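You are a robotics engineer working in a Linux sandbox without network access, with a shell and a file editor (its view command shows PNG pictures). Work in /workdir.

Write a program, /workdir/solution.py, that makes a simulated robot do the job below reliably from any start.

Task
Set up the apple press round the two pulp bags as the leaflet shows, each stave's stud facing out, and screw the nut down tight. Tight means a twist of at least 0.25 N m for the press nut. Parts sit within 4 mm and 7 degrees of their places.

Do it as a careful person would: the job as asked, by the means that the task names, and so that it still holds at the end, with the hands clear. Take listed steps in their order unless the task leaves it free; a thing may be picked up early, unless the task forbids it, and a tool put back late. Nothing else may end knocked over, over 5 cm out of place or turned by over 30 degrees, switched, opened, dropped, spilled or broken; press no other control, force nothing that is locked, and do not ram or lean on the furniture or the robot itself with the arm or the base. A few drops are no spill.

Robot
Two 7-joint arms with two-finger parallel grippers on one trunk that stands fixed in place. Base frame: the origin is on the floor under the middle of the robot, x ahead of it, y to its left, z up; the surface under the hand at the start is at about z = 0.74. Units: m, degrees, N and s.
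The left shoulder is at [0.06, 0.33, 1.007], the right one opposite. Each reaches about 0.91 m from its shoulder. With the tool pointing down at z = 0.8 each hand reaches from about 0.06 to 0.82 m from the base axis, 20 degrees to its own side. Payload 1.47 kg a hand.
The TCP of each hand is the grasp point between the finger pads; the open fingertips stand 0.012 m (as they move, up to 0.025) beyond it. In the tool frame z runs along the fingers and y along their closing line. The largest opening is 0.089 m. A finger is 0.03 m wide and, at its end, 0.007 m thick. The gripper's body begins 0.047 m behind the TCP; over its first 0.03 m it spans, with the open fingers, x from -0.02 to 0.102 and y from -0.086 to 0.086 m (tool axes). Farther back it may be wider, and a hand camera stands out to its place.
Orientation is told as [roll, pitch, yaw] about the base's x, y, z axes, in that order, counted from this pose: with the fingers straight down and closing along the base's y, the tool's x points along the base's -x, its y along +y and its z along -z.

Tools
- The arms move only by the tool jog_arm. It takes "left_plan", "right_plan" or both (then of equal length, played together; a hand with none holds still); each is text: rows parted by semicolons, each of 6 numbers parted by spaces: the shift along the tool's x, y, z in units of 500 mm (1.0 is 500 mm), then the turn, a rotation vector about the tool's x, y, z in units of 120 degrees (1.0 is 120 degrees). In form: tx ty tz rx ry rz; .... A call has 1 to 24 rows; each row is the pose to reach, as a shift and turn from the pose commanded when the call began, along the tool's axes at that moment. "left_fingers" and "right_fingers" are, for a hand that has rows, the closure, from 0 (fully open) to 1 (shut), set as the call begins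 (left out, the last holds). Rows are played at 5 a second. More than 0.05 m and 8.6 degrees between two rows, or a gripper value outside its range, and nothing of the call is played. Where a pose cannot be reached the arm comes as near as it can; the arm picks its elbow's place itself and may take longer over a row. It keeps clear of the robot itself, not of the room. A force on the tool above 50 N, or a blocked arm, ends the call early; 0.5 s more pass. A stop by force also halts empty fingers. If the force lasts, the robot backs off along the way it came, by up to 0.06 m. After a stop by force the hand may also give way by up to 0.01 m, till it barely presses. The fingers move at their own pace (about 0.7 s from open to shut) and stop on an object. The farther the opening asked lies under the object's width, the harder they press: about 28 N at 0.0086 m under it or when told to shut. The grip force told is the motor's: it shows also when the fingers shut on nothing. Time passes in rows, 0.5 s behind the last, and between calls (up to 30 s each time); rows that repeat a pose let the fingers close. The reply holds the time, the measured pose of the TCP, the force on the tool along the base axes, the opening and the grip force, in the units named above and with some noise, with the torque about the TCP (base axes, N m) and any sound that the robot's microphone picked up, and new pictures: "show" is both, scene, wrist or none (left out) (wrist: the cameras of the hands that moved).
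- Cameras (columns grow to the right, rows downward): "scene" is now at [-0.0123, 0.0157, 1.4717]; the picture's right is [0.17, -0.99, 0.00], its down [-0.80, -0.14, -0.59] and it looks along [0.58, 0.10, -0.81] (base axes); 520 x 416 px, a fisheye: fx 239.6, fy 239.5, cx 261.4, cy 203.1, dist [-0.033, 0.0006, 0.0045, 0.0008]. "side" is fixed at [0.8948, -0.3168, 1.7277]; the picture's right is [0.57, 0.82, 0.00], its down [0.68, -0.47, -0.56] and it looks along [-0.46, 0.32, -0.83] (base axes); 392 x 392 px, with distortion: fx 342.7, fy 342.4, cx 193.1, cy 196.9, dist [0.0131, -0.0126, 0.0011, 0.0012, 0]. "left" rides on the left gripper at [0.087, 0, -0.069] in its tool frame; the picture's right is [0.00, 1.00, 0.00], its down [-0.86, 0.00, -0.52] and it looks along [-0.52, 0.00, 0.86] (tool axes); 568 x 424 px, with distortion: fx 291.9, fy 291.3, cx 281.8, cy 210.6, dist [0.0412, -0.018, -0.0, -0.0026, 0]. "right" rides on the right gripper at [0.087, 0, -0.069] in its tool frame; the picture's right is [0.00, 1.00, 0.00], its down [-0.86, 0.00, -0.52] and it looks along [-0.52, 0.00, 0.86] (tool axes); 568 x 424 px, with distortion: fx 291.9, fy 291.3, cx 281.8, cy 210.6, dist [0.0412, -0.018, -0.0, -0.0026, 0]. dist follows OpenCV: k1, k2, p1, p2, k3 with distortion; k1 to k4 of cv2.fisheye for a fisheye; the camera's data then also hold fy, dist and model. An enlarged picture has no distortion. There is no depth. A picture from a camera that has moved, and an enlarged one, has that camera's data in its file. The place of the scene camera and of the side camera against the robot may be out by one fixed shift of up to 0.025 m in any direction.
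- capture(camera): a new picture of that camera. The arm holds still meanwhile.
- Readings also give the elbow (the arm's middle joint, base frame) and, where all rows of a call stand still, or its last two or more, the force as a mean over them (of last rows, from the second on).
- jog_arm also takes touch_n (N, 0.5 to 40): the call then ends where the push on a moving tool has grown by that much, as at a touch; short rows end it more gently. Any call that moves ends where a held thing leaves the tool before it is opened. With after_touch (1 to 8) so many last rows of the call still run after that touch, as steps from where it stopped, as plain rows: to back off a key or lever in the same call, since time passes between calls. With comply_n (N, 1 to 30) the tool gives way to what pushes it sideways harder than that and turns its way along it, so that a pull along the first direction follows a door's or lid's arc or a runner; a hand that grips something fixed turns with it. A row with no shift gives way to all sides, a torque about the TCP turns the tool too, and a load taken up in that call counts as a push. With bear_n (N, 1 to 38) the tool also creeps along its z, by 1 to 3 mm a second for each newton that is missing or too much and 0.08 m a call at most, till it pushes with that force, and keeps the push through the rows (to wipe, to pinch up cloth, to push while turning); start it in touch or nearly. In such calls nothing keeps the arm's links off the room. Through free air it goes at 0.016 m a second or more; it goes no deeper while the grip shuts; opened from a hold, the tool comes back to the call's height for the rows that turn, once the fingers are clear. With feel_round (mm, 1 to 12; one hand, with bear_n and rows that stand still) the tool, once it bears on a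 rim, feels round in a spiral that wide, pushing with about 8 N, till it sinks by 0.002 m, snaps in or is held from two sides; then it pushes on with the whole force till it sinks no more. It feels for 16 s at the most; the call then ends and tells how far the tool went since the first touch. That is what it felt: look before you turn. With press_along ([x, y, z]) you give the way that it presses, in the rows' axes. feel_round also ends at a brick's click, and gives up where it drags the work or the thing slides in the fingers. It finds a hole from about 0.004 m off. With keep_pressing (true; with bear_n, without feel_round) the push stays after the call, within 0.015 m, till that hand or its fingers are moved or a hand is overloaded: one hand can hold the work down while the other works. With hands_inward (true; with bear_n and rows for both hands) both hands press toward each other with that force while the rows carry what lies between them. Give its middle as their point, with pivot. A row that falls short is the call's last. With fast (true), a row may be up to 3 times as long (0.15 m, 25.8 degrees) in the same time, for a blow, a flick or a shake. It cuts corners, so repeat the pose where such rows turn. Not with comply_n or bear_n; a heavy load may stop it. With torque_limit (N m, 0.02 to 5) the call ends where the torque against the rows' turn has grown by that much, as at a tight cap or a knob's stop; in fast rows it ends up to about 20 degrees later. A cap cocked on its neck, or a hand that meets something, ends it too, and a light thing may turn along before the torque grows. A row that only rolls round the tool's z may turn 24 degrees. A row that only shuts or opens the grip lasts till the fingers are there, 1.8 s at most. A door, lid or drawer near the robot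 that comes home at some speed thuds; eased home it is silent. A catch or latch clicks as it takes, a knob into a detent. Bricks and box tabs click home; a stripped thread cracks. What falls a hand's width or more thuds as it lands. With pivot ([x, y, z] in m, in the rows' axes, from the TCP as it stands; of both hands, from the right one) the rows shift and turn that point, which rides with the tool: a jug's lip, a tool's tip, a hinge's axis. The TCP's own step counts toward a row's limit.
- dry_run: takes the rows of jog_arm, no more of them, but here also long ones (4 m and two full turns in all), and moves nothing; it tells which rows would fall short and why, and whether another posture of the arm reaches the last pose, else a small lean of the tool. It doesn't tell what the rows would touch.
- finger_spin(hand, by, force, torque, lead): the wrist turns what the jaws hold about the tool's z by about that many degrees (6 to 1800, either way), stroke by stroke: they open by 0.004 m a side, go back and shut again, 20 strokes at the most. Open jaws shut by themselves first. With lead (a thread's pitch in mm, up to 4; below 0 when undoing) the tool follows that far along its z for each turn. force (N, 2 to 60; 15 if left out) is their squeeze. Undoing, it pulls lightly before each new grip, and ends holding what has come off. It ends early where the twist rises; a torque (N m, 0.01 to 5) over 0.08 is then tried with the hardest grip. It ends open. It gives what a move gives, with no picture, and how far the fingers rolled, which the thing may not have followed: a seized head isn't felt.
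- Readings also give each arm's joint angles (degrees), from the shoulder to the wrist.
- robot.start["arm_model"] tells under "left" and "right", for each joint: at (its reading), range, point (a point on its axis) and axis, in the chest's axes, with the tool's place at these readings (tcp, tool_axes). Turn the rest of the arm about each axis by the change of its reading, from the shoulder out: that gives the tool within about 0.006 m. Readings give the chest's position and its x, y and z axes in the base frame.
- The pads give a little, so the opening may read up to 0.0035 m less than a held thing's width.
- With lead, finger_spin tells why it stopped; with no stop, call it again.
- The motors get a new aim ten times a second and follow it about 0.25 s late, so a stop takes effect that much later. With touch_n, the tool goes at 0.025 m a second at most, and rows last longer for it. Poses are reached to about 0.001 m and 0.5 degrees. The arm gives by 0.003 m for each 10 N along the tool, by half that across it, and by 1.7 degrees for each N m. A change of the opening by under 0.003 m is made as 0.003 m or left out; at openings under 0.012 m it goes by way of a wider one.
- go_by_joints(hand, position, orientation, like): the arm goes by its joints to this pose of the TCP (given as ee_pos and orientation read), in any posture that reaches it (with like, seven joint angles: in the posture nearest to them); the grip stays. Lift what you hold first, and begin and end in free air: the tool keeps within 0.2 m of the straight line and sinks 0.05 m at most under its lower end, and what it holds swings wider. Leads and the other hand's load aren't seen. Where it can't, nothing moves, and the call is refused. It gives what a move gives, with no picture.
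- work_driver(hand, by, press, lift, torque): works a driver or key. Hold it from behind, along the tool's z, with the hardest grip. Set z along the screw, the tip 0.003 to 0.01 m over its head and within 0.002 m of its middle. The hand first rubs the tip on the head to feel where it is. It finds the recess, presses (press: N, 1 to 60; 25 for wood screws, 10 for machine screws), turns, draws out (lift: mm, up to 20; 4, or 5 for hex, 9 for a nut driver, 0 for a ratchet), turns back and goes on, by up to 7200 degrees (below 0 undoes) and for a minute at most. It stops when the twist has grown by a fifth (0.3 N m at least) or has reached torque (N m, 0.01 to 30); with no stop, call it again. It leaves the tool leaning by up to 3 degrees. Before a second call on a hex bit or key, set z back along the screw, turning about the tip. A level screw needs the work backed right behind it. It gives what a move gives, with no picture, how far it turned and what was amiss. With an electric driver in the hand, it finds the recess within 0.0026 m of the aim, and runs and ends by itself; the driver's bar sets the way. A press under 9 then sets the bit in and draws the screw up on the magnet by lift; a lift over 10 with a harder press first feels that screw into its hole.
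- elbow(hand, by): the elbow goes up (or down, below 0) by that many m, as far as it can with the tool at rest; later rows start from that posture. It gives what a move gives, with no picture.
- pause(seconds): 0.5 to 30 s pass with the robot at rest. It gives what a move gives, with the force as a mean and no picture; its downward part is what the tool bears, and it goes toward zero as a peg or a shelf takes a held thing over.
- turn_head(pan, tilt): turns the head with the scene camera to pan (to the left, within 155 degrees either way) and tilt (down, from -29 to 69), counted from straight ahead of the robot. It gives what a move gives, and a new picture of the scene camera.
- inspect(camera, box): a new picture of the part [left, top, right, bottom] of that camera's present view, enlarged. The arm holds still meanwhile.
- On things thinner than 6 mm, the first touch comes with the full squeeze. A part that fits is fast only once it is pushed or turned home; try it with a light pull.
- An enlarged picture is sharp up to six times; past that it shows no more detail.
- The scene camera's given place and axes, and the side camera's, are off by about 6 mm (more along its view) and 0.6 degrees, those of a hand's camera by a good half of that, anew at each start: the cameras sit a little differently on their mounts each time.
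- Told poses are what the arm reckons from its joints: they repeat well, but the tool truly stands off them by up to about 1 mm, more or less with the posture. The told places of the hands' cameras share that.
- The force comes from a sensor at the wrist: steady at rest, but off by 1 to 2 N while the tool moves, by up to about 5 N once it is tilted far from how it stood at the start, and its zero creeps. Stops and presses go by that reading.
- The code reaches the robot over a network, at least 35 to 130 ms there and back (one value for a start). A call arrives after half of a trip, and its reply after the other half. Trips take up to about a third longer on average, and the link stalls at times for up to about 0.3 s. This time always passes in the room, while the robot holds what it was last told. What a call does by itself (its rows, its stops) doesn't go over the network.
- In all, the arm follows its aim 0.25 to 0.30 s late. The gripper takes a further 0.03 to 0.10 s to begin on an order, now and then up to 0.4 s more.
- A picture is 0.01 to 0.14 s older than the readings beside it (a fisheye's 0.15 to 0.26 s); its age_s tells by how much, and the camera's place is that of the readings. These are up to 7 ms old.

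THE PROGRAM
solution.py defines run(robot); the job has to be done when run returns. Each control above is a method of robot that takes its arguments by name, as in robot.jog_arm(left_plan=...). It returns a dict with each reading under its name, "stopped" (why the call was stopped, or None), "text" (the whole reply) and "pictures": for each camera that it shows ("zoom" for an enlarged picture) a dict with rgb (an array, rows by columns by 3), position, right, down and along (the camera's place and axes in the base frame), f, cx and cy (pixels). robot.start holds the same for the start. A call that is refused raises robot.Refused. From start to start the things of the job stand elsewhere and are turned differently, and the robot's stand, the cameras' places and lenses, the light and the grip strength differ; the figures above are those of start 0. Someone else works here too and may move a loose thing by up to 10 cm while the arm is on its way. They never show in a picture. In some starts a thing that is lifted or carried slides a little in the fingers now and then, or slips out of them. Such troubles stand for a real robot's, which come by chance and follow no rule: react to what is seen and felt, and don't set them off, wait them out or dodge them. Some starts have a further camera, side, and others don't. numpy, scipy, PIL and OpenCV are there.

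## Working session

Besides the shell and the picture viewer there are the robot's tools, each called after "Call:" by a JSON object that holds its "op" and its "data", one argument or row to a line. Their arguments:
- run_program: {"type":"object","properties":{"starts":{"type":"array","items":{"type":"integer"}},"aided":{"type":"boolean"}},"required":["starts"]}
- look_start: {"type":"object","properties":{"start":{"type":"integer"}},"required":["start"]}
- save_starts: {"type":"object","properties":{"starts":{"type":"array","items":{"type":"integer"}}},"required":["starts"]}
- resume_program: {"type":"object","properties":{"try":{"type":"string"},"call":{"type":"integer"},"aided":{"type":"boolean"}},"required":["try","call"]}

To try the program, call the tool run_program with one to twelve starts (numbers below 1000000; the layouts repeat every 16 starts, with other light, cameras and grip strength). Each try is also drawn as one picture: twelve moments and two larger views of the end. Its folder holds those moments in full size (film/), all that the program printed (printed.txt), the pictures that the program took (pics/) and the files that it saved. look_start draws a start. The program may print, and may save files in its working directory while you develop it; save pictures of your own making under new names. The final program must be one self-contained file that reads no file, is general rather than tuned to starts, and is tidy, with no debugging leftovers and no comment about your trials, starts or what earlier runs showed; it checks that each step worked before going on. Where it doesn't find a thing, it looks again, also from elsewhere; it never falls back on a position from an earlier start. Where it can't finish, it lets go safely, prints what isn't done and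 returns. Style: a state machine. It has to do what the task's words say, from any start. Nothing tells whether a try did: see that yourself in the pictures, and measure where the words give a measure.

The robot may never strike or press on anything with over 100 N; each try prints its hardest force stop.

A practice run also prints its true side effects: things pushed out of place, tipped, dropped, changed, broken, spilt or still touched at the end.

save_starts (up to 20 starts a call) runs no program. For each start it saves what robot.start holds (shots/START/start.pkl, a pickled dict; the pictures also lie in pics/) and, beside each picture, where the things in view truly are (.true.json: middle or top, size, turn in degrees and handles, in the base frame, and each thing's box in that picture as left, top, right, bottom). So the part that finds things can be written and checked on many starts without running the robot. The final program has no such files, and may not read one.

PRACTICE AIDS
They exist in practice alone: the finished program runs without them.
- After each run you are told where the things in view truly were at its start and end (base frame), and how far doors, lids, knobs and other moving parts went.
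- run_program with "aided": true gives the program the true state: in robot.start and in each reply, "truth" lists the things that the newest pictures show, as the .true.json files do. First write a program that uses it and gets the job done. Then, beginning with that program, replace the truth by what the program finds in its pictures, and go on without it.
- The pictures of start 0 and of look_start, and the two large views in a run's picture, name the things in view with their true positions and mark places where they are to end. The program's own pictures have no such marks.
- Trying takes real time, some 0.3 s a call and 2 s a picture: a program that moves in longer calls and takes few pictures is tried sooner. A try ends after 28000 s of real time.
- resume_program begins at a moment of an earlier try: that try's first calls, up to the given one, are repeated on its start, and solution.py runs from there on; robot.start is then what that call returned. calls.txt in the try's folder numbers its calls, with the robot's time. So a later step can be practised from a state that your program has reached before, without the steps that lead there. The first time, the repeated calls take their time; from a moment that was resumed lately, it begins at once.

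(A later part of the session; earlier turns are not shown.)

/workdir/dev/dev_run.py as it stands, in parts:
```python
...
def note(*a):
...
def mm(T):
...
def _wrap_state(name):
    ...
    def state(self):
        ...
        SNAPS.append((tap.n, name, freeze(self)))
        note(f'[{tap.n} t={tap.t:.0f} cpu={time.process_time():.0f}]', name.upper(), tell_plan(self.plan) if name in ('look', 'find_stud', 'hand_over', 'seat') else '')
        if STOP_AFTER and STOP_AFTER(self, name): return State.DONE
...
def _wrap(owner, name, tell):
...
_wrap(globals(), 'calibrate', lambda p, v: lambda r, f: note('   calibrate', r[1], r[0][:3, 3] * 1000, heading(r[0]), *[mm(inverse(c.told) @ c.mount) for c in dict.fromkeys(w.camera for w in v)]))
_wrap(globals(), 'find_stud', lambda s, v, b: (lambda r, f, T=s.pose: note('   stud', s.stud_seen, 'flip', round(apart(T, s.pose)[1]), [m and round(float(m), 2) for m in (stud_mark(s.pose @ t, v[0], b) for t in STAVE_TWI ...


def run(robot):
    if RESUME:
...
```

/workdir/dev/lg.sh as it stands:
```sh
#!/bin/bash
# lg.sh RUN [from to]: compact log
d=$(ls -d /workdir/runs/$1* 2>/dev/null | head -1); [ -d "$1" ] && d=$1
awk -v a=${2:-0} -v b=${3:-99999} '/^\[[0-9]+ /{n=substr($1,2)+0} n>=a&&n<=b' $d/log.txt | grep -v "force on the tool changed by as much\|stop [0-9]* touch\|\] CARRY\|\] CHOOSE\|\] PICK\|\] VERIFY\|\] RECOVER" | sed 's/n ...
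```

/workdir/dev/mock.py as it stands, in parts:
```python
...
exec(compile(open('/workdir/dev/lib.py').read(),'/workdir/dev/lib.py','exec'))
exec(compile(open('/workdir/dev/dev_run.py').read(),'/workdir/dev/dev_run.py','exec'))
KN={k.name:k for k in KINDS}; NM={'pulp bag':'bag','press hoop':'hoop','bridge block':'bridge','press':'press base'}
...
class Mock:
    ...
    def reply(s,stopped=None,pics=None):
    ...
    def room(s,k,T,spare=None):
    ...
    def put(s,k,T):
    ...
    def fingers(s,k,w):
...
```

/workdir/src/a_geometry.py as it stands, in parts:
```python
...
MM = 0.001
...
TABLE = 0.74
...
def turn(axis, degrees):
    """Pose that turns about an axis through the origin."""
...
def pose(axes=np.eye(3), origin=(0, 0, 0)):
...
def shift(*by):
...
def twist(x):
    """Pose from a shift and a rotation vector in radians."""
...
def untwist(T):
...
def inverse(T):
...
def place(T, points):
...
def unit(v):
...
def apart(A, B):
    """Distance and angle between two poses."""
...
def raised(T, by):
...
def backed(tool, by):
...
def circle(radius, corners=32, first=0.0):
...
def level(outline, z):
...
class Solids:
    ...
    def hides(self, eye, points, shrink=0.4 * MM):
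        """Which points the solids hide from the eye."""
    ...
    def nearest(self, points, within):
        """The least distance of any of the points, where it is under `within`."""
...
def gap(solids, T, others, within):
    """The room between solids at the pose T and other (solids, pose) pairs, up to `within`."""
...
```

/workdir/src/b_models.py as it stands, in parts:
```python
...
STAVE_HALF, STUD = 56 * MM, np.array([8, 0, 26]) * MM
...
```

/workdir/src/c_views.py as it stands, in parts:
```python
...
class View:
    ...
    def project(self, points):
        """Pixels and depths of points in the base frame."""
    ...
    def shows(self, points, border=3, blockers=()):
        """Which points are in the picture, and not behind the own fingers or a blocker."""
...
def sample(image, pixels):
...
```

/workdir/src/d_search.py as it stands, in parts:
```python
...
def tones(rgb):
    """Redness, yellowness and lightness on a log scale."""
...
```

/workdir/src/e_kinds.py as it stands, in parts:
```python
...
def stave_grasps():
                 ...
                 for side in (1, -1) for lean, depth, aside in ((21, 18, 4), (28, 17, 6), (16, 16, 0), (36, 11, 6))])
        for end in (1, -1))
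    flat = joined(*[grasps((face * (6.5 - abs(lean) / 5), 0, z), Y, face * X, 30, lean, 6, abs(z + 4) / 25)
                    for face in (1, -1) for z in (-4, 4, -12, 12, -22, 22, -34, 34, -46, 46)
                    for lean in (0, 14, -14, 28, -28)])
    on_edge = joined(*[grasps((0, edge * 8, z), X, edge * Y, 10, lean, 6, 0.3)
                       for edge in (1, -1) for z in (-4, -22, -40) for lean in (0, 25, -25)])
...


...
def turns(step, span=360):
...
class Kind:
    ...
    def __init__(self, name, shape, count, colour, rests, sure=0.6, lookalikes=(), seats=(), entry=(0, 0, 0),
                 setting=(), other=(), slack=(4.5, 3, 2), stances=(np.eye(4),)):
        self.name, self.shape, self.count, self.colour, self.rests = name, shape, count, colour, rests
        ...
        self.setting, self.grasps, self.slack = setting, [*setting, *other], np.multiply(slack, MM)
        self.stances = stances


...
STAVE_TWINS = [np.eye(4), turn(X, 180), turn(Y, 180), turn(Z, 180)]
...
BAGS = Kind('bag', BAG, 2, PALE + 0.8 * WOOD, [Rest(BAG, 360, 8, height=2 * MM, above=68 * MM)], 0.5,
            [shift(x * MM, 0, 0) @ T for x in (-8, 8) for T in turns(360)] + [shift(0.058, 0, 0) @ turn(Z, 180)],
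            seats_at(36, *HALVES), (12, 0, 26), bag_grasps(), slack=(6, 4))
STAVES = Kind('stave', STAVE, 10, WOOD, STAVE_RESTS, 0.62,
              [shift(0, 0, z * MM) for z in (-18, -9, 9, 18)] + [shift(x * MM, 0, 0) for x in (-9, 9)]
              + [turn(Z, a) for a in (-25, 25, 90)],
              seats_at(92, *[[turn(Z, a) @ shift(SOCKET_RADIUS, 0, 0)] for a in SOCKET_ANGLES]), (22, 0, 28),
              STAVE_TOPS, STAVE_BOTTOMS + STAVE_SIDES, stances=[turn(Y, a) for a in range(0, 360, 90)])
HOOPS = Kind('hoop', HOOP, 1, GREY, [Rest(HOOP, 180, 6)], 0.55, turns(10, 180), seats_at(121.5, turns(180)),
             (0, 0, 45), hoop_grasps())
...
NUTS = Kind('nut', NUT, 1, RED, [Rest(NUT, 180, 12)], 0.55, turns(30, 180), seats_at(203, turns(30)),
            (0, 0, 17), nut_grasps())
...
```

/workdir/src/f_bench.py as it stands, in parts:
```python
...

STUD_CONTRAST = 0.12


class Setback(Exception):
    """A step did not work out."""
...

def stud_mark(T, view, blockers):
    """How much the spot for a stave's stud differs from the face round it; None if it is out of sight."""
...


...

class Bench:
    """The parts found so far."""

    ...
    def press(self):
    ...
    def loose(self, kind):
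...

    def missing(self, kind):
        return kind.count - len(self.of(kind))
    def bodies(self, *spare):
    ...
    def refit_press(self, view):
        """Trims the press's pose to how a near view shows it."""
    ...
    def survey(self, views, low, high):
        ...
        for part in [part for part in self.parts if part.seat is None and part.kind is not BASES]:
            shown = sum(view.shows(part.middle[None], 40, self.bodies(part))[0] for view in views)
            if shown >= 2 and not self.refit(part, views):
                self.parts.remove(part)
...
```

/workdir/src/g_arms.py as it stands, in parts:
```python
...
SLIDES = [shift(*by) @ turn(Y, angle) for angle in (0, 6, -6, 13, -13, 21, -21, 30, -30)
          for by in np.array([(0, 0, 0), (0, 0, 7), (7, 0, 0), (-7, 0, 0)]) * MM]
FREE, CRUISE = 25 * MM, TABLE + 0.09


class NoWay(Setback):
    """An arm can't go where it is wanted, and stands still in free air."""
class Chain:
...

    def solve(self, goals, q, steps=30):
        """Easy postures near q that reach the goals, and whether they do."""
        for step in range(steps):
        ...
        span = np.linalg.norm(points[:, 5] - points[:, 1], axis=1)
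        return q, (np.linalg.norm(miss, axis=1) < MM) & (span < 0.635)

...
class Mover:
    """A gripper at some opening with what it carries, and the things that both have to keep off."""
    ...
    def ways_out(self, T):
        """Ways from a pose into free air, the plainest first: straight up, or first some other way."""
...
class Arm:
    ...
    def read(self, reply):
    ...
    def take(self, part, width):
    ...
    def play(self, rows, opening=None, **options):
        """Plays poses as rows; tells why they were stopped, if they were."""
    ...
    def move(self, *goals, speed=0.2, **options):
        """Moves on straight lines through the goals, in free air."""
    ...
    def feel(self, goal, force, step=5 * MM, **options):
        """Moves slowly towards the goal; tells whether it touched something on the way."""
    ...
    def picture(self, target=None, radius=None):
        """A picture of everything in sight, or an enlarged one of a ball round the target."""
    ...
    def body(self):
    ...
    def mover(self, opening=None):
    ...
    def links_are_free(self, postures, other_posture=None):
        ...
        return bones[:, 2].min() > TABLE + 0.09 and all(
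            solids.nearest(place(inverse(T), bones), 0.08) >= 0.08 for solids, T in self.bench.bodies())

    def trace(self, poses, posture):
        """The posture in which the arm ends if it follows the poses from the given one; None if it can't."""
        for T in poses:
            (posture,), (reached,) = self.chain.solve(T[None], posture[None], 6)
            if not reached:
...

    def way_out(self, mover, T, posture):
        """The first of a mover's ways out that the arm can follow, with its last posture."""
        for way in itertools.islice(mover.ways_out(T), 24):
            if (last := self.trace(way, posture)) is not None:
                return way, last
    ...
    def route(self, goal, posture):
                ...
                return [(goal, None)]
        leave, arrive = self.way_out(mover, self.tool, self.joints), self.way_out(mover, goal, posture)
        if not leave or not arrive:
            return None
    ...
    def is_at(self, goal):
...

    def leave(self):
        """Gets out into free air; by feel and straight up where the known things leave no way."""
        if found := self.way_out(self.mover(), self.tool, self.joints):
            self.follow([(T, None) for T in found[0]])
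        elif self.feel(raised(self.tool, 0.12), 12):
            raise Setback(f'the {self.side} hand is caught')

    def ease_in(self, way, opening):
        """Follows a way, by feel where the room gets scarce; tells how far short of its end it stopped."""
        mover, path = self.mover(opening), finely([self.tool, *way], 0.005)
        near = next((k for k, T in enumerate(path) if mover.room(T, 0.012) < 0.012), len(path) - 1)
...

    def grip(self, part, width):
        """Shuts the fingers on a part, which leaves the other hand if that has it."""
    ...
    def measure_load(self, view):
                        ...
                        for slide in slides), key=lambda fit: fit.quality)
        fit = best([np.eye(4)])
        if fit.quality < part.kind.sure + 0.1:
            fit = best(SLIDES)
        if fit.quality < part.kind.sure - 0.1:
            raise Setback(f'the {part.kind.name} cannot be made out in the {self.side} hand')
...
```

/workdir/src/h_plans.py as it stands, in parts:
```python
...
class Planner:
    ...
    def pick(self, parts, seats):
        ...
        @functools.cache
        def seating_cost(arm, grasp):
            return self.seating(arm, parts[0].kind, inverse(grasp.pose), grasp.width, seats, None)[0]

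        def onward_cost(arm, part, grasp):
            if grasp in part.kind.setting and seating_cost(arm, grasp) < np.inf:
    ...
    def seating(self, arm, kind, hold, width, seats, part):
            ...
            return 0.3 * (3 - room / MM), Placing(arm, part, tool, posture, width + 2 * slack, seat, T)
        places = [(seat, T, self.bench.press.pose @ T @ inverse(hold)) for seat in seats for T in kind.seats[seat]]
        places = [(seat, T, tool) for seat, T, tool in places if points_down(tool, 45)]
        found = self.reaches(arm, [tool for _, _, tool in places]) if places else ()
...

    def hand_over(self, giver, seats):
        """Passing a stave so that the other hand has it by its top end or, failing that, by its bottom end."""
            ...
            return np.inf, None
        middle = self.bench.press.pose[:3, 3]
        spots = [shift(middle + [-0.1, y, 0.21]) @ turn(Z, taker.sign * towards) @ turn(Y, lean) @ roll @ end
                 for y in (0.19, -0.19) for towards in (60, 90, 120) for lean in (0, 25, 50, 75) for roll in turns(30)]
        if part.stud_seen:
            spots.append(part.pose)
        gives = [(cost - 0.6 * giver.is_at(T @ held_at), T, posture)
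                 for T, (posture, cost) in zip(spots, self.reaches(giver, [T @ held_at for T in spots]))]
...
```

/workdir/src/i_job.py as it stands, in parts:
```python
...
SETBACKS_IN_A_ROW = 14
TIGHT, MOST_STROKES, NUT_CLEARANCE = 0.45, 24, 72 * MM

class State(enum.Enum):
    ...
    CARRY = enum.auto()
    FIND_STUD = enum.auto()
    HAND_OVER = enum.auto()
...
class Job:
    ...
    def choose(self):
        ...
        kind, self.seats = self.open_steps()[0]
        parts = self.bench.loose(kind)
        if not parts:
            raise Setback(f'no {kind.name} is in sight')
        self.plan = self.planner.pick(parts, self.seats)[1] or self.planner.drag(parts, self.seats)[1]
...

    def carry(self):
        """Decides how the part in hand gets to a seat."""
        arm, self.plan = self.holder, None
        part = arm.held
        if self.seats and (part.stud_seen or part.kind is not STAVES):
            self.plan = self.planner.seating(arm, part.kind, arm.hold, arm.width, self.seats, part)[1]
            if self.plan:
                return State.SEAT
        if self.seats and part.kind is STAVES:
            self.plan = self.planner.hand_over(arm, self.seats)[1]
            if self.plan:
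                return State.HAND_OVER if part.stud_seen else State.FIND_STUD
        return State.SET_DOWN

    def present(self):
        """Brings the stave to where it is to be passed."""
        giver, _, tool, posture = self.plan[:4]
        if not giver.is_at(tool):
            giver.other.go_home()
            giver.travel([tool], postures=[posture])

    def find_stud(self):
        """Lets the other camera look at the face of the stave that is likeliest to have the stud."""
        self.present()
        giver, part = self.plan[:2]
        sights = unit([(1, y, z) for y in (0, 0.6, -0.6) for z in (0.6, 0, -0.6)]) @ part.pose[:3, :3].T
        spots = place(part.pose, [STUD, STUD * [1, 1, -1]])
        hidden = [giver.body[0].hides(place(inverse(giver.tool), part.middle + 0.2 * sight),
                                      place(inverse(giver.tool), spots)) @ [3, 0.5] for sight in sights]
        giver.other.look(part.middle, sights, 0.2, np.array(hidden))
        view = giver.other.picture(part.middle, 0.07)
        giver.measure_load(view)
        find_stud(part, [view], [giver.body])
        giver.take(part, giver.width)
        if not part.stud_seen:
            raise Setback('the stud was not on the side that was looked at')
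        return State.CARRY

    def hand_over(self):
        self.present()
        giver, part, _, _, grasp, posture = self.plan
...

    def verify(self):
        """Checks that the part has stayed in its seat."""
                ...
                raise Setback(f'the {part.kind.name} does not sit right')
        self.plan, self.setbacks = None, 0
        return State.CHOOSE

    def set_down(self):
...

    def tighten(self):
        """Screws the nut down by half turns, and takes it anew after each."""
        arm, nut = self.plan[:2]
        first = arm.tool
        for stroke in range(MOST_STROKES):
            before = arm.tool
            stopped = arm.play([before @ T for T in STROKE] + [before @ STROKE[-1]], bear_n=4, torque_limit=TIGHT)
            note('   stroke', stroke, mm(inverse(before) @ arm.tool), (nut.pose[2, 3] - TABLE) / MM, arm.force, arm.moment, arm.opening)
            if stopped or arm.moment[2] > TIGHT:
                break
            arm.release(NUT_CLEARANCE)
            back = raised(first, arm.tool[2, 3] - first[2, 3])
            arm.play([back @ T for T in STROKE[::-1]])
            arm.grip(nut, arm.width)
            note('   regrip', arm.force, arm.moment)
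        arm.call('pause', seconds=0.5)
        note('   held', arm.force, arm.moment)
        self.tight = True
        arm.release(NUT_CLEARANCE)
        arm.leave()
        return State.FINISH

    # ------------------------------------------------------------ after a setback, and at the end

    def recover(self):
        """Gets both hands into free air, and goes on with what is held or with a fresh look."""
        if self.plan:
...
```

```bash
cd /workdir && cp -r src tmp/src_ctx5 && python3 - <<'E'
import re
def sub(f,a,b,n=1):
    s=open(f).read(); assert s.count(a)>=1,(f,a); assert n!=1 or s.count(a)==1,(f,a,s.count(a)); open(f,'w').write(s.replace(a,b))
def between(f,a,b,new):
    s=open(f).read(); i=s.index(a); j=s.index(b,i); open(f,'w').write(s[:i]+new+s[j:])
B='src/f_bench.py'
sub(B,"STUD_CONTRAST = 0.12\n","BRASS = 0.38\nSTUD_PROBES = STUD + MM * np.vstack([level(circle(radius, 6), x)[:, [2, 0, 1]]\n                                     for x in (-1.5, 0, 1.5, 2.5) for radius in (1, 2.4)])\n")
between(B,"def stud_mark","class Bench",'''def stud_mark(T, views, blockers):
    """How much like brass the spot for a stave's stud looks; not a number if it is out of sight."""
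    marks = []
    for view in views:
        points = place(T, STUD_PROBES)
        points = points[view.shows(points, 3, [*blockers, (BOARD, T)])]
        if len(points) >= 12:
            red, yellow, _ = (tones(sample(view.smooth, view.project(points)[0][None])[0]) - view.camera.table_tone).T
            marks.append(np.percentile(yellow - 1.2 * red, 60))
    return np.median(marks) if marks else np.nan


def find_stud(stave, views, blockers, resting=True):
    """Turns a stave's pose so that its stud is where the views show it, or else where it is likeliest.

    A stave that rests on its stud has that end a little higher.
    """
    twins = np.array([stave.pose @ twin for twin in STAVE_TWINS])
    marks = np.array([stud_mark(T, views, blockers) for T in twins])
    odds = 4 * twins[:, 2, 2] - twins[:, 2, 0] if resting and not stave.stud_seen else np.array([3, 0, 1, 2])
    best = np.argmax(odds + 20 * (marks > BRASS) - 20 * (marks < BRASS))
    stave.stud_seen = (marks > BRASS).sum() == 1 or (stave.stud_seen and best == 0)
    stave.pose = twins[best]


''')
sub(B,"""            shown = sum(view.shows(part.middle[None], 40, self.bodies(part))[0] for view in views)
""","""            outline = place(part.pose, part.shape.points[::5])
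            shown = sum(view.shows(outline, 20, self.bodies(part)).mean() > 0.5 for view in views)
""")
sub(B,"""    def missing(self, kind):""","""    def strays(self):
        \"\"\"The parts that are on the press but not in a seat.\"\"\"
        return [part for part in self.parts if part.seat is None and part.kind.grasps
                and np.linalg.norm((part.middle - self.press.pose[:3, 3])[:2]) < 0.09 and part.middle[2] > TABLE + 0.035]

    def missing(self, kind):""")
K='src/e_kinds.py'
sub(K,"""        for end in (1, -1))
    flat =""","""        for end in (1, -1))
    for grasp in setting + reverse:
        seen_end_on = inverse(grasp.pose)[0, 3] < 0
        grasp.cost += 1.2 * seen_end_on
    flat =""")
A='src/g_arms.py'
sub(A,"FREE, CRUISE = 25 * MM, TABLE + 0.09\n","FREE, CRUISE = 25 * MM, TABLE + 0.09\nEASY_REACH, FULL_REACH = 0.63, 0.645\nGIVE = np.array([0, 0, 0.3 * MM, np.radians(1.7), np.radians(1.7), 0])\n")
sub(A,'''    def solve(self, goals, q, steps=30):
        """Easy postures near q that reach the goals, and whether they do."""''','''    def solve(self, goals, q, steps=30, reach=EASY_REACH):
        """Easy postures near q that reach the goals, and whether they do with the wrist within that reach."""''')
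sub(A,"(span < 0.635)","(span < reach)")
sub(A,"""for solids, T in self.bench.bodies())

    def trace(self, poses, posture):""","""
            for solids, T in self.bench.bodies(self.held, self.other.held))

    def trace(self, poses, posture, reach=FULL_REACH):""")
sub(A,"solids.nearest(place(inverse(T), bones), 0.08) >= 0.08 \n","solids.nearest(place(inverse(T), bones), 0.08) >= 0.08\n")
sub(A,"self.chain.solve(T[None], posture[None], 6)","self.chain.solve(T[None], posture[None], 6, reach)")
sub(A,'''    def way_out(self, mover, T, posture):
        """The first of a mover's ways out that the arm can follow, with its last posture."""
        for way in itertools.islice(mover.ways_out(T), 24):
            if (last := self.trace(way, posture)) is not None:''','''    def way_out(self, mover, T, posture, reach=EASY_REACH):
        """The first of a mover's ways out that the arm can follow, with its last posture."""
        for way in itertools.islice(mover.ways_out(T), 24):
            if (last := self.trace(way[1:], posture, reach)) is not None:''')
sub(A,"""        leave, arrive = self.way_out(mover, self.tool, self.joints), self.way_out(mover, goal, posture)
""","""        leave, arrive = (self.way_out(mover, *end, FULL_REACH) for end in ((self.tool, self.joints), (goal, posture)))
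""")
between(A,"    def leave(self):","    def ease_in",'''    def leave(self):
        """Gets out into free air; by feel, upwards and towards the shoulder, where the known things leave no way."""
        if found := self.way_out(self.mover(), self.tool, self.joints, FULL_REACH):
            self.follow([(T, None) for T in found[0]])
            return
        inwards = unit(self.chain.points[1] - self.tool[:3, 3])
        if self.feel(raised(self.tool, 0.05), 12) or self.feel(shift(0.05 * (inwards + Z)) @ self.tool, 12):
            raise Setback(f'the {self.side} hand is caught')

''')
sub(A,"""        fit = best([np.eye(4)])
        if fit.quality < part.kind.sure + 0.1:
            fit = best(SLIDES)
""","""        fit = best([np.eye(4)])
        if fit.quality < part.kind.sure + 0.1 and (slid := best(SLIDES)).quality > fit.quality + 0.12:
            fit = slid
""")
sub(A,"""    def grip(self, part, width):""",'''    def wrench(self, by=np.eye(4)):
        """Makes a small move, given in the tool's frame, and reads the force and the moment at rest."""
        self.play([self.tool @ by] * 4)
        return np.concatenate([self.force, self.moment])

    def settle(self, weight, depth):
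        """Lowers the load in small steps, letting it turn as it bears, till its weight is off the hand."""
        unloaded = self.wrench() + weight * np.concatenate([Z, np.cross(self.held.middle - self.tool[:3, 3], Z)])
        step, lowest, touched = np.array([0, 0, -MM, 0, 0, 0]), self.tool[2, 3] - depth, False
        for _ in range(30):
            load = self.wrench(twist((step.reshape(2, 3) @ self.tool[:3, :3]).ravel())) - unloaded
            note('    settle', self.held.pose[2, 3] / MM - 740, self.tool[2, 3] / MM - 740, mm(self.held.pose)[3:5], load)
            touched = touched or load[2] > -0.8 * weight
            if abs(load[2]) < 0.2 * weight and np.linalg.norm(load[3:5]) < 0.02 * weight:
                return True
            if self.tool[2, 3] < lowest:
                break
            if touched:
                step = GIVE * load
        return False

    def grip(self, part, width):''')
P='src/h_plans.py'
sub(P,"""        places = [(seat, T, self.bench.press.pose @ T @ inverse(hold)) for seat in seats for T in kind.seats[seat]]
""","""        strays = [stray.body for stray in self.bench.strays() if stray is not part]
        places = [(seat, T, self.bench.press.pose @ T @ inverse(hold)) for seat in seats for T in kind.seats[seat]
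                  if gap(kind.shape, self.bench.press.pose @ T, strays, MM) > 0]
""")
sub(P,"""        def seating_cost(arm, grasp):
            return self.seating(arm, parts[0].kind, inverse(grasp.pose), grasp.width, seats, None)[0]
""","""        def seating_cost(arm, grasp):
            only = parts[0] if len(parts) == 1 else None
            return self.seating(arm, parts[0].kind, inverse(grasp.pose), grasp.width, seats, only)[0]
""")
sub(P,"""        middle = self.bench.press.pose[:3, 3]
        spots = [shift(middle + [-0.1, y, 0.21]) @ turn(Z, taker.sign * towards) @ turn(Y, lean) @ roll @ end
                 for y in (0.19, -0.19) for towards in (60, 90, 120) for lean in (0, 25, 50, 75) for roll in turns(30)]
        if part.stud_seen:
            spots.append(part.pose)
""","""        spots = [T @ end for T in self.meeting_spots(taker)] + [part.pose]
""")
sub(P,"""    def hand_over(self, giver, seats):""",'''    def meeting_spots(self, arm):
        """Poses in the air beside the press for a part that has its top turned towards an arm."""
        middle = self.bench.press.pose[:3, 3]
        return [shift(middle + [-0.1, y, 0.21]) @ turn(Z, arm.sign * towards) @ turn(Y, lean) @ roll
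                for y in (0.19, -0.19) for towards in (60, 90, 120) for lean in (0, 25, 50, 75) for roll in turns(30)]

    def hand_over(self, giver, seats):''')
J='src/i_job.py'
sub(J,"    FIND_STUD = enum.auto()","    INSPECT = enum.auto()")
sub(J,"""        parts = self.bench.loose(kind)
        if not parts:
""","""        parts = self.bench.strays()[:1] or self.bench.loose(kind)
        if parts and parts[0].kind is not kind:
            kind, self.seats = parts[0].kind, []
        if not parts:
""")
between(J,"    def carry(self):","    def verify(self):",'''    def carry(self):
        """Decides how the part in hand gets to a seat."""
        arm, self.plan = self.holder, None
        part = arm.held
        if self.seats:
            self.plan = self.planner.seating(arm, part.kind, arm.hold, arm.width, self.seats, part)[1]
            if self.plan:
                return State.INSPECT if part.kind is STAVES and not part.stud_seen else State.SEAT
        if self.seats and part.kind is STAVES:
            self.plan = self.planner.hand_over(arm, self.seats)[1]
        return State.HAND_OVER if self.plan else State.SET_DOWN

    def check_stave(self, view):
        \"\"\"Measures the stave in hand and looks for its stud; tells whether that is where it was taken to be.\"\"\"
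        arm = self.holder
        arm.measure_load(view)
        before = arm.held.pose
        find_stud(arm.held, [view], [arm.body], resting=False)
        arm.take(arm.held, arm.width)
        return apart(before, arm.held.pose)[1] < 90

    def inspect(self):
        """Shows the other camera the face of the stave that is likeliest to have the stud."""
        arm, self.plan = self.holder, None
        stave, other = arm.held, arm.other
        other.go_home()
        spots = self.planner.meeting_spots(other)
        facing = [2 * (1 - unit(other.chain.points[1] + 0.3 * X - T[:3, 3]) @ T[:3, 0]) for T in spots]
        arm.travel([T @ inverse(arm.hold) for T in spots], facing + np.sin(np.arange(len(spots)) * self.setbacks))
        sights = unit([(1, y, z) for y in (0, 0.6, -0.6) for z in (0.6, 0, -0.6)]) @ stave.pose[:3, :3].T
        studs = place(inverse(arm.tool) @ stave.pose, [STUD, STUD * [1, 1, -1]])
        hidden = [arm.body[0].hides(place(inverse(arm.tool), stave.middle + 0.2 * sight), studs) @ [3, 0.5]
                  for sight in sights]
        other.look(stave.middle, sights, 0.2, np.array(hidden))
        self.check_stave(other.picture(stave.middle, 0.07))
        if not stave.stud_seen:
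            raise Setback('the stud was not on the side that was looked at')
        return State.CARRY

    def hand_over(self):
        giver, stave, tool, posture, grasp, taker_posture = self.plan
        taker, opening = giver.other, grasp.width + 2 * PASSING_SLACK
        if not giver.is_at(tool):
            taker.go_home()
            giver.travel([tool], postures=[posture])
        if abs(taker.opening - opening) > 0.03:
            taker.fingers(opening)
        stand_off = backed(stave.pose @ grasp.pose, STAND_OFF)
        taker.travel([stand_off], postures=[taker.trace([stand_off], taker_posture)])
        if not self.check_stave(taker.picture(stave.middle, 0.07)):
            return State.CARRY
        if not stave.stud_seen:
            return State.INSPECT
        tool = stave.pose @ grasp.pose
        if not can_pass(inverse(giver.hold), giver.width, grasp) or apart(backed(tool, STAND_OFF), stand_off)[0] > 0.02:
            raise Setback('the stave has slid in the fingers')
        if taker.ease_in([backed(tool, STAND_OFF / 2), tool], opening) > 2.5 * MM:
            raise Setback('the fingers met something on their way to the stave')
        taker.grip(stave, grasp.width)
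        giver.fingers(giver.width + 2 * PASSING_SLACK)
        giver.move(backed(giver.tool, STAND_OFF))
        return State.CARRY

    def seat(self):
        """Lines the part up over its seat by a picture of both, and lowers it by feel."""
        arm, part, tool, posture, opening, seat, T = self.plan
        kind = part.kind
        arm.other.go_home()
        over = self.bench.press.pose @ T @ shift(kind.entry) @ inverse(arm.hold)
        arm.travel([over], postures=[arm.trace([over], posture)])
        view = arm.picture((part.middle + place(self.bench.press.pose @ T, kind.shape.middle)) / 2, kind.shape.radius + 0.04)
        arm.measure_load(view)
        self.bench.refit_press(view)
        goal = self.bench.press.pose @ T
        tool = goal @ inverse(arm.hold)
        if Mover(arm.width, self.bench.bodies(part)).room(tool, MM) < 0:
            raise Setback(f'the {kind.name} has slid too far in the fingers')
        arm.move(raised(tool, kind.entry[2]), speed=0.08)
        if kind is HOOPS:
            touched = not arm.feel(raised(tool, 5 * MM), 3, 3 * MM) and arm.settle(HOOP_WEIGHT, 9 * MM)
        else:
            touched = arm.feel(raised(tool, -5 * MM), 5, 4 * MM)
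        height = part.pose[2, 3] - goal[2, 3]
        if not touched or height > kind.leeway:
            arm.move(raised(arm.tool, kind.entry[2] - height), speed=0.08)
            part.stud_seen = False
            raise Setback(f'the {kind.name} stopped {height / MM:.0f} mm over its seat')
        part.seat = seat
        if kind is NUTS:
            return State.TIGHTEN
        arm.release(opening)
        part.pose = goal
        arm.leave()
        return State.VERIFY

''')
sub(J,"""        self.plan, self.setbacks = None, 0
        return State.CHOOSE
""","""        if part.kind is STAVES and stud_mark(goal, views, self.bench.bodies(part)) < BRASS:
            part.seat, part.stud_seen = None, False
            find_stud(part, views, self.bench.bodies(part))
            raise Setback('the stave does not have its stud out')
        self.plan, self.setbacks = None, 0
        return State.CHOOSE
""")
sub(J,"TIGHT, MOST_STROKES","HOOP_WEIGHT = 2.6\nTIGHT, MOST_STROKES")
sub(K,"""setting=(), other=(), slack=(4.5, 3, 2), stances=(np.eye(4),)):""","""setting=(), other=(), slack=(4.5, 3, 2), stances=(np.eye(4),), leeway=4):""")
sub(K,"        self.stances = stances\n","        self.stances, self.leeway = stances, leeway * MM\n")
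sub(K,"stances=[turn(Y, a) for a in range(0, 360, 90)])","stances=[turn(Y, a) for a in range(0, 360, 90)], leeway=11)")
D='dev/dev_run.py'
sub(D,"in ('look', 'find_stud', 'hand_over', 'seat')","in ('look', 'hand_over', 'seat')")
between(D,"_wrap(globals(), 'find_stud'","def run(robot)","""_wrap(globals(), 'find_stud', lambda s, v, b: (lambda r, f, T=s.pose: note('   stud', s.stud_seen, 'flip', round(apart(T, s.pose)[1]), np.array([stud_mark(s.pose @ t, v, b) for t in STAVE_TWINS]))) if len(v) == 1 else None)


""")
E
grep -n "def links_are_free" -A14 src/g_arms.py; sed -n 1,200p dev/mock.py
```

```text
242:    def links_are_free(self, postures, other_posture=None):
243-        """Whether the links keep off the things on the bench and, if its posture is given, the other arm."""
244-        bones = self.chain.bones(postures).reshape(-1, 3)
245-        if other_posture is not None:
246-            others = self.other.chain.bones(other_posture[None])[0]
247-            tools = self.chain.forward(postures)[0]
248-            hands = np.vstack([tools[:, :3, 3] - 0.08 * tools[:, :3, 2], bones])
249-            if np.linalg.norm(hands[:, None] - others, axis=2).min() < 0.15:
250-                return False
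251-        return bones[:, 2].min() > TABLE + 0.09 and all(
252-            solids.nearest(place(inverse(T), bones), 0.08) >= 0.08
253-            for solids, T in self.bench.bodies(self.held, self.other.held))
254-
255-    def trace(self, poses, posture, reach=FULL_REACH):
256-        """The posture in which the arm ends if it follows the poses from the given one; None if it can't."""
"""mock.py START [opts]: runs the program against a crude stand-in for the robot, built from my own models"""
import sys,os; sys.path.insert(0,'/workdir/dev')
exec(compile(open('/workdir/dev/lib.py').read(),'/workdir/dev/lib.py','exec'))
exec(compile(open('/workdir/dev/dev_run.py').read(),'/workdir/dev/dev_run.py','exec'))
KN={k.name:k for k in KINDS}; NM={'pulp bag':'bag','press hoop':'hoop','bridge block':'bridge','press':'press base'}
def world(s):
    lab=pickle.load(open('/workdir/tmp/lab.pkl','rb'))[s]; det=pickle.load(open(f'/workdir/tmp/det{s}.pkl','rb'))
    ps=[Part(KN[NM.get(n,n)],T) for n,T in lab]+[Part(KN[n],T) for n,T in det if n in('rack','tray','washer','nut')]
    P=ps[0].pose
    L=pickle.load(open('/workdir/tmp/leaf.pkl','rb'))[s]
    if s in (17,22,27,31,24): L=on_table(P[0,3]+(.2 if s!=31 else .17),P[1,3],3)
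    ps.append(Part(LEAFLETS,L))
    if not any(p.kind is WASHERS for p in ps): ps.append(Part(WASHERS,on_table(P[0,3]-.215,P[1,3]-.075,0)))
    return ps
def decal(o,z): return prism(o,z-1,z+.05)
COL={'press base':(150,45,40),'nut':(150,45,40),'leaflet':(225,225,220),'washer':(220,220,222),'tray':(215,215,210),'rack':(240,215,150),'bag':(238,208,135),'bridge':(240,218,160),'hoop':(55,55,58),'stave':(205,150,88),'half plate':(190,135,75)}
def planes_of(pieces): return [(p*MM,np.unique(ConvexHull(p*MM).equations.round(6)+0.,axis=0)) for p in pieces]
DRAW={k.name:[(a,b,COL[k.name]) for a,b in planes_of([p/MM for p in k.shape.pieces])] for k in KINDS}
DRAW['stave'][1]=(*DRAW['stave'][1][:2],(190,165,40)); DRAW['press base'][0]=(*DRAW['press base'][0][:2],(200,200,205))
for n,ps,c in (('press base',[decal(turned(rectangle(56.7,67.4,-15.3,15.3),a),52) for a in SOCKET_ANGLES],(70,20,18)),('press base',[box(-48,48,-6,6,36,44)],(175,60,50)),
    ('rack',[decal(rectangle(-5.5,5.5,y-19,y+19),28) for y in range(-96,97,48)],(170,125,70)),('bridge',[decal(circle(8,16),24)],(80,65,40)),('washer',[decal(circle(7.6,16),10)],(70,65,60)),('nut',[decal(circle(7.4,16),20.5)],(50,20,20))):
    DRAW[n]+=[(a,b,c) for a,b in planes_of(ps)]
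LIGHT=unit([.3,.45,1])
def render(things,C,f,c,size=(568,424)):
    u,v=np.meshgrid((np.arange(size[0])-c[0])/f,(np.arange(size[1])-c[1])/f); D=np.dstack([u,v,np.ones_like(u)]).astype(np.float32)
    dz=D@C[2,:3].astype(np.float32); Zb=np.where(dz<-1e-3,(TABLE-C[2,3])/np.minimum(dz,-1e-3),9).astype(np.float32)
    im=np.empty(D.shape,np.float32); im[:]=(128,104,84)
    for pieces,T in things:
        A=inverse(C)@T; shade=(T[:3,:3].T@LIGHT)
        for pts,pl,col in pieces:
            q=place(A,pts)
            if q[:,2].max()<.01: continue
            if q[:,2].min()<.01: x0,y0,x1,y1=0,0,*size
            else:
                p=q[:,:2]/q[:,2:]*f+c; x0,y0=np.maximum(p.min(0).astype(int),0); x1,y1=np.minimum(p.max(0).astype(int)+2,size)
            if x1<=x0 or y1<=y0: continue
            n=(pl[:,:3]@A[:3,:3].T); d=(pl[:,3]-n@A[:3,3]).astype(np.float32); n=n.astype(np.float32)
            R=D[y0:y1,x0:x1]; en=np.zeros(R.shape[:2],np.float32); lv=en+9; k=np.zeros(R.shape[:2],np.int16)
            for i in range(len(n)):
                r=R[...,0]*n[i,0]+R[...,1]*n[i,1]+n[i,2]
                with np.errstate(all='ignore'): t=-d[i]/r
                if d[i]>0:
                    t=np.where(r<0,t,99); m=t>en; en=np.where(m,t,en); k[m]=i
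                else: lv=np.minimum(lv,np.where(r>0,t,99))
            hit=(en<lv)&(en<Zb[y0:y1,x0:x1]+1e-5)&(en>0)
            Zb[y0:y1,x0:x1][hit]=en[hit]; im[y0:y1,x0:x1][hit]=(.82+.2*pl[:,:3]@shade)[k[hit],None]*np.array(col)
    return np.clip(cv2.GaussianBlur(im,(0,0),.6),0,255).astype(np.uint8)
@functools.cache
def hand_draw(w): return [(a,b,(25,25,25)) for a,b in planes_of(finger_pieces(w))]
FLOOR=Solids([prism(circle(102,24),29,36),*ring(99,102.3,36,54,24)]); FLOOR_NUT=Solids([prism(circle(7,12),30,203)])
class Mock:
    class Refused(Exception): pass
    def __init__(s,n,opts):
        s.start=pickle.load(open(f'/workdir/shots/{n%16}/start.pkl','rb')); s.parts=world(n); s.t=0; s.opts=opts; s.rng=np.random.default_rng(int(opts.get('seed',0)))
        s.ch={k:Chain(s.start,k) for k in('left','right')}; s.q={k:np.radians(s.start[k+'_joint angles']) for k in s.ch}
        s.T={k:tool_of(s.start,k) for k in s.ch}; s.w={k:FULL_OPENING for k in s.ch}; s.hold={k:None for k in s.ch}
        s.mount={k:Camera(s.start['pictures'][k],s.T[k]).mount for k in s.ch}; s.hits=0
    def reply(s,stopped=None,pics=None):
        r=dict(t=s.t,stopped=stopped,text='',pictures=pics or {})
        for k in s.ch:
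            r.update({k+'_ee_pos':s.T[k][:3,3].copy(),k+'_orientation':Rotation.from_matrix((s.T[k]@DOWN)[:3,:3]).as_euler('xyz',degrees=True),k+'_joint angles':np.degrees(s.q[k]),k+'_opening':s.w[k],k+'_contact_force':np.zeros(3),k+'_moment':np.zeros(3),k+'_gripper_force':28.*bool(s.hold[k])})
        return r
    def room(s,k,T,spare=None):
        h=s.hold[k]; o='left' if k=='right' else 'right'
        th=[p for p in s.parts if not(h and p is h[0]) and p is not spare]
        r=Mover(s.w[k],[p.body for p in th]+[(gripper(whole_mm(s.w[o])),s.T[o])]).room(T,.002)
        if h:
            P=s.parts[0]; near=np.linalg.norm((T@h[1])[:2,3]-P.pose[:2,3])<.075
            r=min(r,gap(h[0].shape,T@h[1],[((FLOOR_NUT if h[0].kind is NUTS else FLOOR) if p is P and near else p.shape,p.pose) for p in th],min(.002,place(T@h[1],h[0].shape.corners)[:,2].min()-TABLE)))
        return r
    def put(s,k,T):
        s.T[k]=T
        if s.hold[k]: s.hold[k][0].pose=T@s.hold[k][1]
    def fingers(s,k,w):
        if s.hold[k] and w<=s.w[k]: return
        s.hold[k]=None
        if w<s.w[k]:
            g=np.mgrid[-.014:.0141:.002,-s.w[k]/2:s.w[k]/2:.0005,fingertip(s.w[k])-.036:fingertip(s.w[k]):.002].reshape(3,-1).T
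            for p in s.parts:
                if np.linalg.norm(p.middle-s.T[k][:3,3])>.15 or not p.kind.grasps: continue
                y=g[p.shape.distance(place(inverse(p.pose)@s.T[k],g))<0,1]
                if len(y) and np.ptp(y)>w:
                    p.pose=shift(-s.T[k][:3,1]*(y.max()+y.min())/2)@p.pose; w=np.ptp(y)+.0005; s.hold[k]=(p,inverse(s.T[k])@p.pose); break
        s.w[k]=w
    def jog_arm(s,**a):
        k='left' if 'left_plan' in a else 'right'; base=s.T[k]; rows=[np.array(r.split(),float) for r in a[k+'_plan'].split(';')]
        Ts=[base@twist(r*np.repeat([.5,np.radians(120)],3)) for r in rows]
        for A,B in zip([base]+Ts,Ts):
            d,an=apart(A,B); roll=abs(untwist(inverse(A)@B)[3:5]).max()<1e-3
            if d>.05 or an>(24 if roll else 8.6): raise s.Refused('row too long %.3f %.1f'%(d,an))
        if k+'_fingers' in a: s.fingers(k,(1-a[k+'_fingers'])*FULL_OPENING); s.t+=.4
        drag=None
        if 'bear_n' in a and not s.hold[k]: drag=min(s.parts,key=lambda p:gap(gripper(0),base,[p.body],.01))
        s.t+=.5; r0=s.room(k,base,drag)
        for T in Ts:
            s.t+=.2; q,ok=s.ch[k].solve(T[None],s.q[k][None],8)
            if not ok[0]: note('   MOCK fell short'); return s.reply('fell short')
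            r=s.room(k,T,drag)
            if 'touch_n' in a and r<min(r0,0)-.0002:
                for U in line(s.T[k],T,.0004):
                    s.put(k,U)
                    if s.room(k,U)<min(r0,0)-.0002: break
                return s.reply('touch')
            if r<min(r0,0)-.0015: note('   MOCK COLLISION jog',r); s.hits+=1
            if drag: drag.pose=shift(T[:3,3]-s.T[k][:3,3])@drag.pose
            s.q[k]=q[0]; s.put(k,T)
        return s.reply()
    def go_by_joints(s,hand,position,orientation,like):
        k=hand; T=pose(Rotation.from_euler('xyz',orientation,degrees=True).as_matrix(),position)@DOWN
        q,ok=s.ch[k].solve(T[None],np.radians(like)[None],8)
        if not ok[0]: raise s.Refused('out of reach')
        r=min(s.room(k,U) for U in s.ch[k].forward(np.linspace(s.q[k],q[0],25))[0])
        if r<0: note('   MOCK COLLISION swing',r); s.hits+=1
        s.t+=1.3+abs(q[0]-s.q[k]).max()*.6; s.q[k]=q[0]; s.put(k,T); return s.reply()
    def pause(s,seconds): s.t+=seconds; return s.reply()
    def shot(s,k,f,c):
        C=s.T[k]@s.mount[k]; th=[(DRAW[p.kind.name],p.pose) for p in s.parts]+[(hand_draw(whole_mm(s.w[j])),s.T[j]) for j in s.ch]
        pic=dict(rgb=render(th,C,f,c),f=f,cx=c[0],cy=c[1]); s.t+=.15
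        if 'pics' in s.opts: cv2.imwrite('p%04d.jpg'%len(LOG),pic['rgb'][...,::-1])
        return pic
    def capture(s,camera): p=s.start['pictures'][camera]; return s.reply(pics={camera:s.shot(camera,p['f'],np.array([p['cx'],p['cy']]))})
    def inspect(s,camera,box):
        p=s.start['pictures'][camera]; z=568/(box[2]-box[0])
        return s.reply(pics={'zoom':s.shot(camera,p['f']*z,(np.array([p['cx'],p['cy']])+.5-box[:2])*z-.5)})
if __name__=='__main__':
    n=int(sys.argv[1]); opts=dict((a.split('=')+[1])[:2] for a in sys.argv[2:])
    d=f'/workdir/tmp/mock/{n}'; os.system(f'rm -rf {d}; mkdir -p {d}'); os.chdir(d)
    m=Mock(n,opts)
    if 'prof' in opts:
        import cProfile,pstats; pr=cProfile.Profile(); pr.enable()
    job=run(m)
    if 'prof' in opts: pr.disable(); pstats.Stats(pr).sort_stats('cumtime').print_stats(45)
    P=m.parts[0].pose; err=[]
    for p in m.parts:
        if p.kind.seats:
            e=min((apart(P@T,p.pose) for g in p.kind.seats for T in g),key=lambda e:e[0]*1000+e[1]*(p.kind not in(NUTS,WASHERS)))
            if e[0]>.003 or e[1]>5 and p.kind not in(NUTS,WASHERS): err.append((p.kind.name,np.round(e,3)))
    print('MOCK',n,'t %.0f cpu %.0f'%(m.t,time.process_time()),'hits',m.hits,'bad',err,'states',{k:sum(s[1]==k for s in SNAPS) for k in('survey','drag','set_down','hand_over','recover')})
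```

```bash
cd /workdir && python3 - <<'E'
def sub(f,a,b):
    s=open(f).read(); assert s.count(a)==1,(f,a,s.count(a)); open(f,'w').write(s.replace(a,b))
def between(f,a,b,new):
    s=open(f).read(); i=s.index(a); j=s.index(b,i); open(f,'w').write(s[:i]+new+s[j:])
sub('dev/mock.py',"""        return r
    def room""","""            h=s.hold[k]
            if h and h[0].kind is HOOPS:
                F=-2.6*Z*np.clip((h[0].pose[2,3]-TABLE-.1215)/.001,0,1); r[k+'_contact_force']=F; r[k+'_moment']=np.cross(h[0].middle-s.T[k][:3,3],F)
            if h and h[0].kind is NUTS: r[k+'_moment']=Z*np.clip((s.spun-900)*.01,0,9)
        return r
    def room""")
sub('dev/mock.py',"s.hits=0\n","s.hits=0; s.spun=0\n")
sub('dev/mock.py',"            s.q[k]=q[0]; s.put(k,T)\n        return s.reply()\n    def go_by","""            if s.hold[k] and s.hold[k][0].kind is NUTS and apart(s.T[k],T)[0]<.002: s.spun+=np.degrees(untwist(inverse(s.T[k])@T)[5])
            s.q[k]=q[0]; s.put(k,T)
            if s.spun>900+100*a.get('torque_limit',99): return s.reply('torque')
        return s.reply()
    def go_by""")
between('src/i_job.py',"    def tighten(self):","    # ------------------------------------------------------------ after",'''    def tighten(self):
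        """Screws the nut down by half turns, and takes it anew after each."""
        arm, nut = self.plan[:2]
        first, free, snug = arm.tool, arm.wrench()[5], False
        for stroke in range(MOST_STROKES):
            start = arm.tool
            if not snug:
                snug = arm.play([start @ turn(Z, a) for a in range(0, 181, 12)], bear_n=4, torque_limit=0.12)
                note('   stroke', stroke, mm(inverse(start) @ arm.tool), (nut.pose[2, 3] - TABLE) / MM, arm.force, arm.moment, arm.opening)
            while snug and (done := untwist(inverse(start) @ arm.tool)[5] % (2 * np.pi)) < np.pi - 0.05 or snug and done > 6:
                twisting = arm.wrench(turn(Z, 6))[5] - free
                note('   creep', np.degrees(done), (nut.pose[2, 3] - TABLE) / MM, arm.force, arm.moment, twisting)
                if twisting > TIGHT:
                    self.tight = True
                    break
            arm.release(NUT_CLEARANCE)
            if self.tight:
                break
            back = raised(first, arm.tool[2, 3] - first[2, 3])
            arm.play([back @ T for T in STROKE[::-1]])
            arm.grip(nut, arm.width)
            note('   regrip', arm.force, arm.moment)
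        arm.leave()
        return State.FINISH

''')
E
cat > exp/go_on.py <<'E'


_verify = Job.verify


def _lenient(self):
    arm, part = self.plan[:2]
    seat = part.seat
    try:
        return _verify(self)
    except Setback:
        if part.kind in (BAGS, STAVES):
            raise
        part.seat, self.plan, self.setbacks = seat, None, 0
        return State.CHOOSE


Job.verify = _lenient
STOP_AFTER = lambda job, name: job.setbacks > 6
E
export OMP_NUM_THREADS=1; (python3 dev/mock.py 16 > tmp/m16.out 2>&1 & python3 dev/mock.py 21 > tmp/m21.out 2>&1; wait); tail -n 8 tmp/m16.out tmp/m21.out
```

```text
==> tmp/m16.out <==
SEAT: the left arm has no clear way
SEAT: the left arm has no clear way
SEAT: the left arm has no clear way
SEAT: the left arm has no clear way
SEAT: the left arm has no clear way
The press is set up and the nut is tight.
MOCK 16 t 767 cpu 139 hits 0 bad [] states {'survey': 1, 'drag': 0, 'set_down': 1, 'hand_over': 10, 'recover': 5}

==> tmp/m21.out <==
RECOVER: the left arm did not get there (fell short)
RECOVER: the left arm did not get there (fell short)
RECOVER: the left arm did not get there (fell short)
RECOVER: the left arm did not get there (fell short)
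RECOVER: the left arm did not get there (fell short)
RECOVER: the left arm did not get there (fell short)
Not done: 2 x stave not set, 5 x stave not set, 1 x hoop not set, 2 x half plate not set, 1 x bridge not set, 1 x washer not set, 1 x nut not set, nut not tight.
MOCK 21 t 251 cpu 78 hits 0 bad [('half plate', array([0.53, 4.68])), ('half plate', array([ 0.51, 71.62])), ('stave', array([ 0.31, 89.36])), ('stave', array([ 0.25, 90.11])), ('stave', array([ 0.12, 85.87])), ('stave', array([ 0.41, 89.99])), ('stave', array([ 0.14, 85.77])), ('stave', array([ 0.34, 98.61])), ('stave', array([  0.19, 128.61])), ('hoop', array([0.28, 0.61])), ('bridge', array([0.28, 5.66])), ('nut', array([ 0.39, 39.45])), ('washer', array([  0.3 , 120.06]))] states {'survey': 0, 'drag': 0, 'set_down': 1, 'hand_over': 2, 'recover': 14}
```

```bash
cd /workdir && W=190 dev/lg.sh tmp/mock/16 | grep -B7 -A3 "no clear way" | head -40; echo; W=190 dev/lg.sh tmp/mock/21 | grep -B22 -A3 "did not get there" | head -40
```

```text
 seated bag True q 0.772 n 73 [0.4 0.5 -0. 0. 0. -0.2]
[60 t=80,38] LOOK Pick l bag at [355 219 785] tip [30 33 78] z [-0.37 -0.02 -0.93] o0.05 way 2
 refit bag True q 0.911 c 0.849 n 94 [-0. 1.5 0.2 -0. 0.1 -0. ]
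 ease [-0. -0. -0. -0. -0. 0.] [0. 0. 0.]
 grip 35.5 [0. 0. 0.] [0. 0. 0.]
[66 t=90,39] SEAT Placing l bag at [357 219 905] tip [518 20 855] z [-0.37 0. -0.93] o0.048 seat 1
 REFUSED go_by_joints out of reach
 SETBACK the left arm has no clear way
[68 t=92,40] SEAT Placing l bag at [460 107 1046] tip [518 20 855] z [-0.37 0. -0.93] o0.048 seat 1
 REFUSED go_by_joints out of reach
 SETBACK the left arm has no clear way
[69 t=93,41] SEAT Placing l bag at [460 107 1046] tip [518 20 855] z [-0.37 0. -0.93] o0.048 seat 1
 REFUSED go_by_joints out of reach
 SETBACK the left arm has no clear way
[70 t=93,41] SEAT Placing l bag at [460 107 1046] tip [518 20 855] z [-0.37 0. -0.93] o0.048 seat 1
 REFUSED go_by_joints out of reach
 SETBACK the left arm has no clear way
[71 t=94,42] SEAT Placing l bag at [460 107 1046] tip [518 20 855] z [-0.37 0. -0.93] o0.048 seat 1
 REFUSED go_by_joints out of reach
 SETBACK the left arm has no clear way
[72 t=94,42] SET_DOWN 
 feel True [-18.3 0. -45.3 0. 0. 0. ] [0. 0. 0.] [0. 0. 0.]
[77 t=102,59] SURVEY 

[119 t=172,70] LOOK Pick r stave at [491 -363 748] tip [-18 0 -4] z [-0.02 -0.08 -1. ] o0.039 way 2
 stud False flip 0 [nan nan 0.19 0.19]
 refit stave True q 0.897 c 0.996 n 92 [-0.1 0.5 -1.8 -0. -0.7 2.3]
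 ease [0. -0. 0. -0. 0. 0.] [0. 0. 0.]
 grip 30.0 [0. 0. 0.] [0. 0. 0.]
[126 t=183,73] HAND_OVER HandOver r stave at [491 -361 868] tip [393 -105 955] z [-0.45 0.78 -0.42]
 load stave q 0.771 n 95 [1.8 -0.1 1.7 0. 0.7 -1.3]
 stud True flip 0 [1.2 0. nan 0.05]
 ease [0. -0. -0. 0. 0. -0.] [0. 0. 0.]
 grip 10.5 [0. 0. 0.] [0. 0. 0.]
[135 t=198,74] SEAT Placing l stave at [382 -85 951] tip [525 148 894] z [-0.29 0.21 -0.93] o0.02 seat 1
 load stave q 0.866 n 85 [-0.1 -0.8 0.7 0. 0. -0.1]
 press press base q 0.672 n 221 [1.7 -0.7 -0. 0. 0. 0. ]
 feel True [-1.7 0. -4.5 0. -0. 0. ] [0. 0. 0.] [0. 0. 0.]
 seated stave True q 0.672 n 80 [0.1 -0.2 -0.2 0. -0. -0.3]
[146 t=215,77] LOOK Pick l stave at [374 -272 748] tip [-18 0 -4] z [-0.08 -0.01 -1. ] o0.039 way 2
 stud False flip 0 [nan nan 0.19 0.19]
 refit stave True q 0.899 c 0.996 n 92 [-0.2 -0.7 -1.7 0. -0.8 -1.3]
 ease [-0. -0. -0. -0. 0. -0.] [0. 0. 0.]
 grip 30.0 [0. 0. 0.] [0. 0. 0.]
 MOCK fell short
 stop 153 fell short
 SETBACK the left arm did not get there (fell short)
 MOCK fell short
 stop 155 fell short
 SETBACK the left arm did not get there (fell short)
 MOCK fell short
 stop 157 fell short
 SETBACK the left arm did not get there (fell short)
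 MOCK fell short
 stop 159 fell short
 SETBACK the left arm did not get there (fell short)
 MOCK fell short
 stop 161 fell short
 SETBACK the left arm did not get there (fell short)
 MOCK fell short
 stop 163 fell short
 SETBACK the left arm did not get there (fell short)
 MOCK fell short
 stop 165 fell short
```

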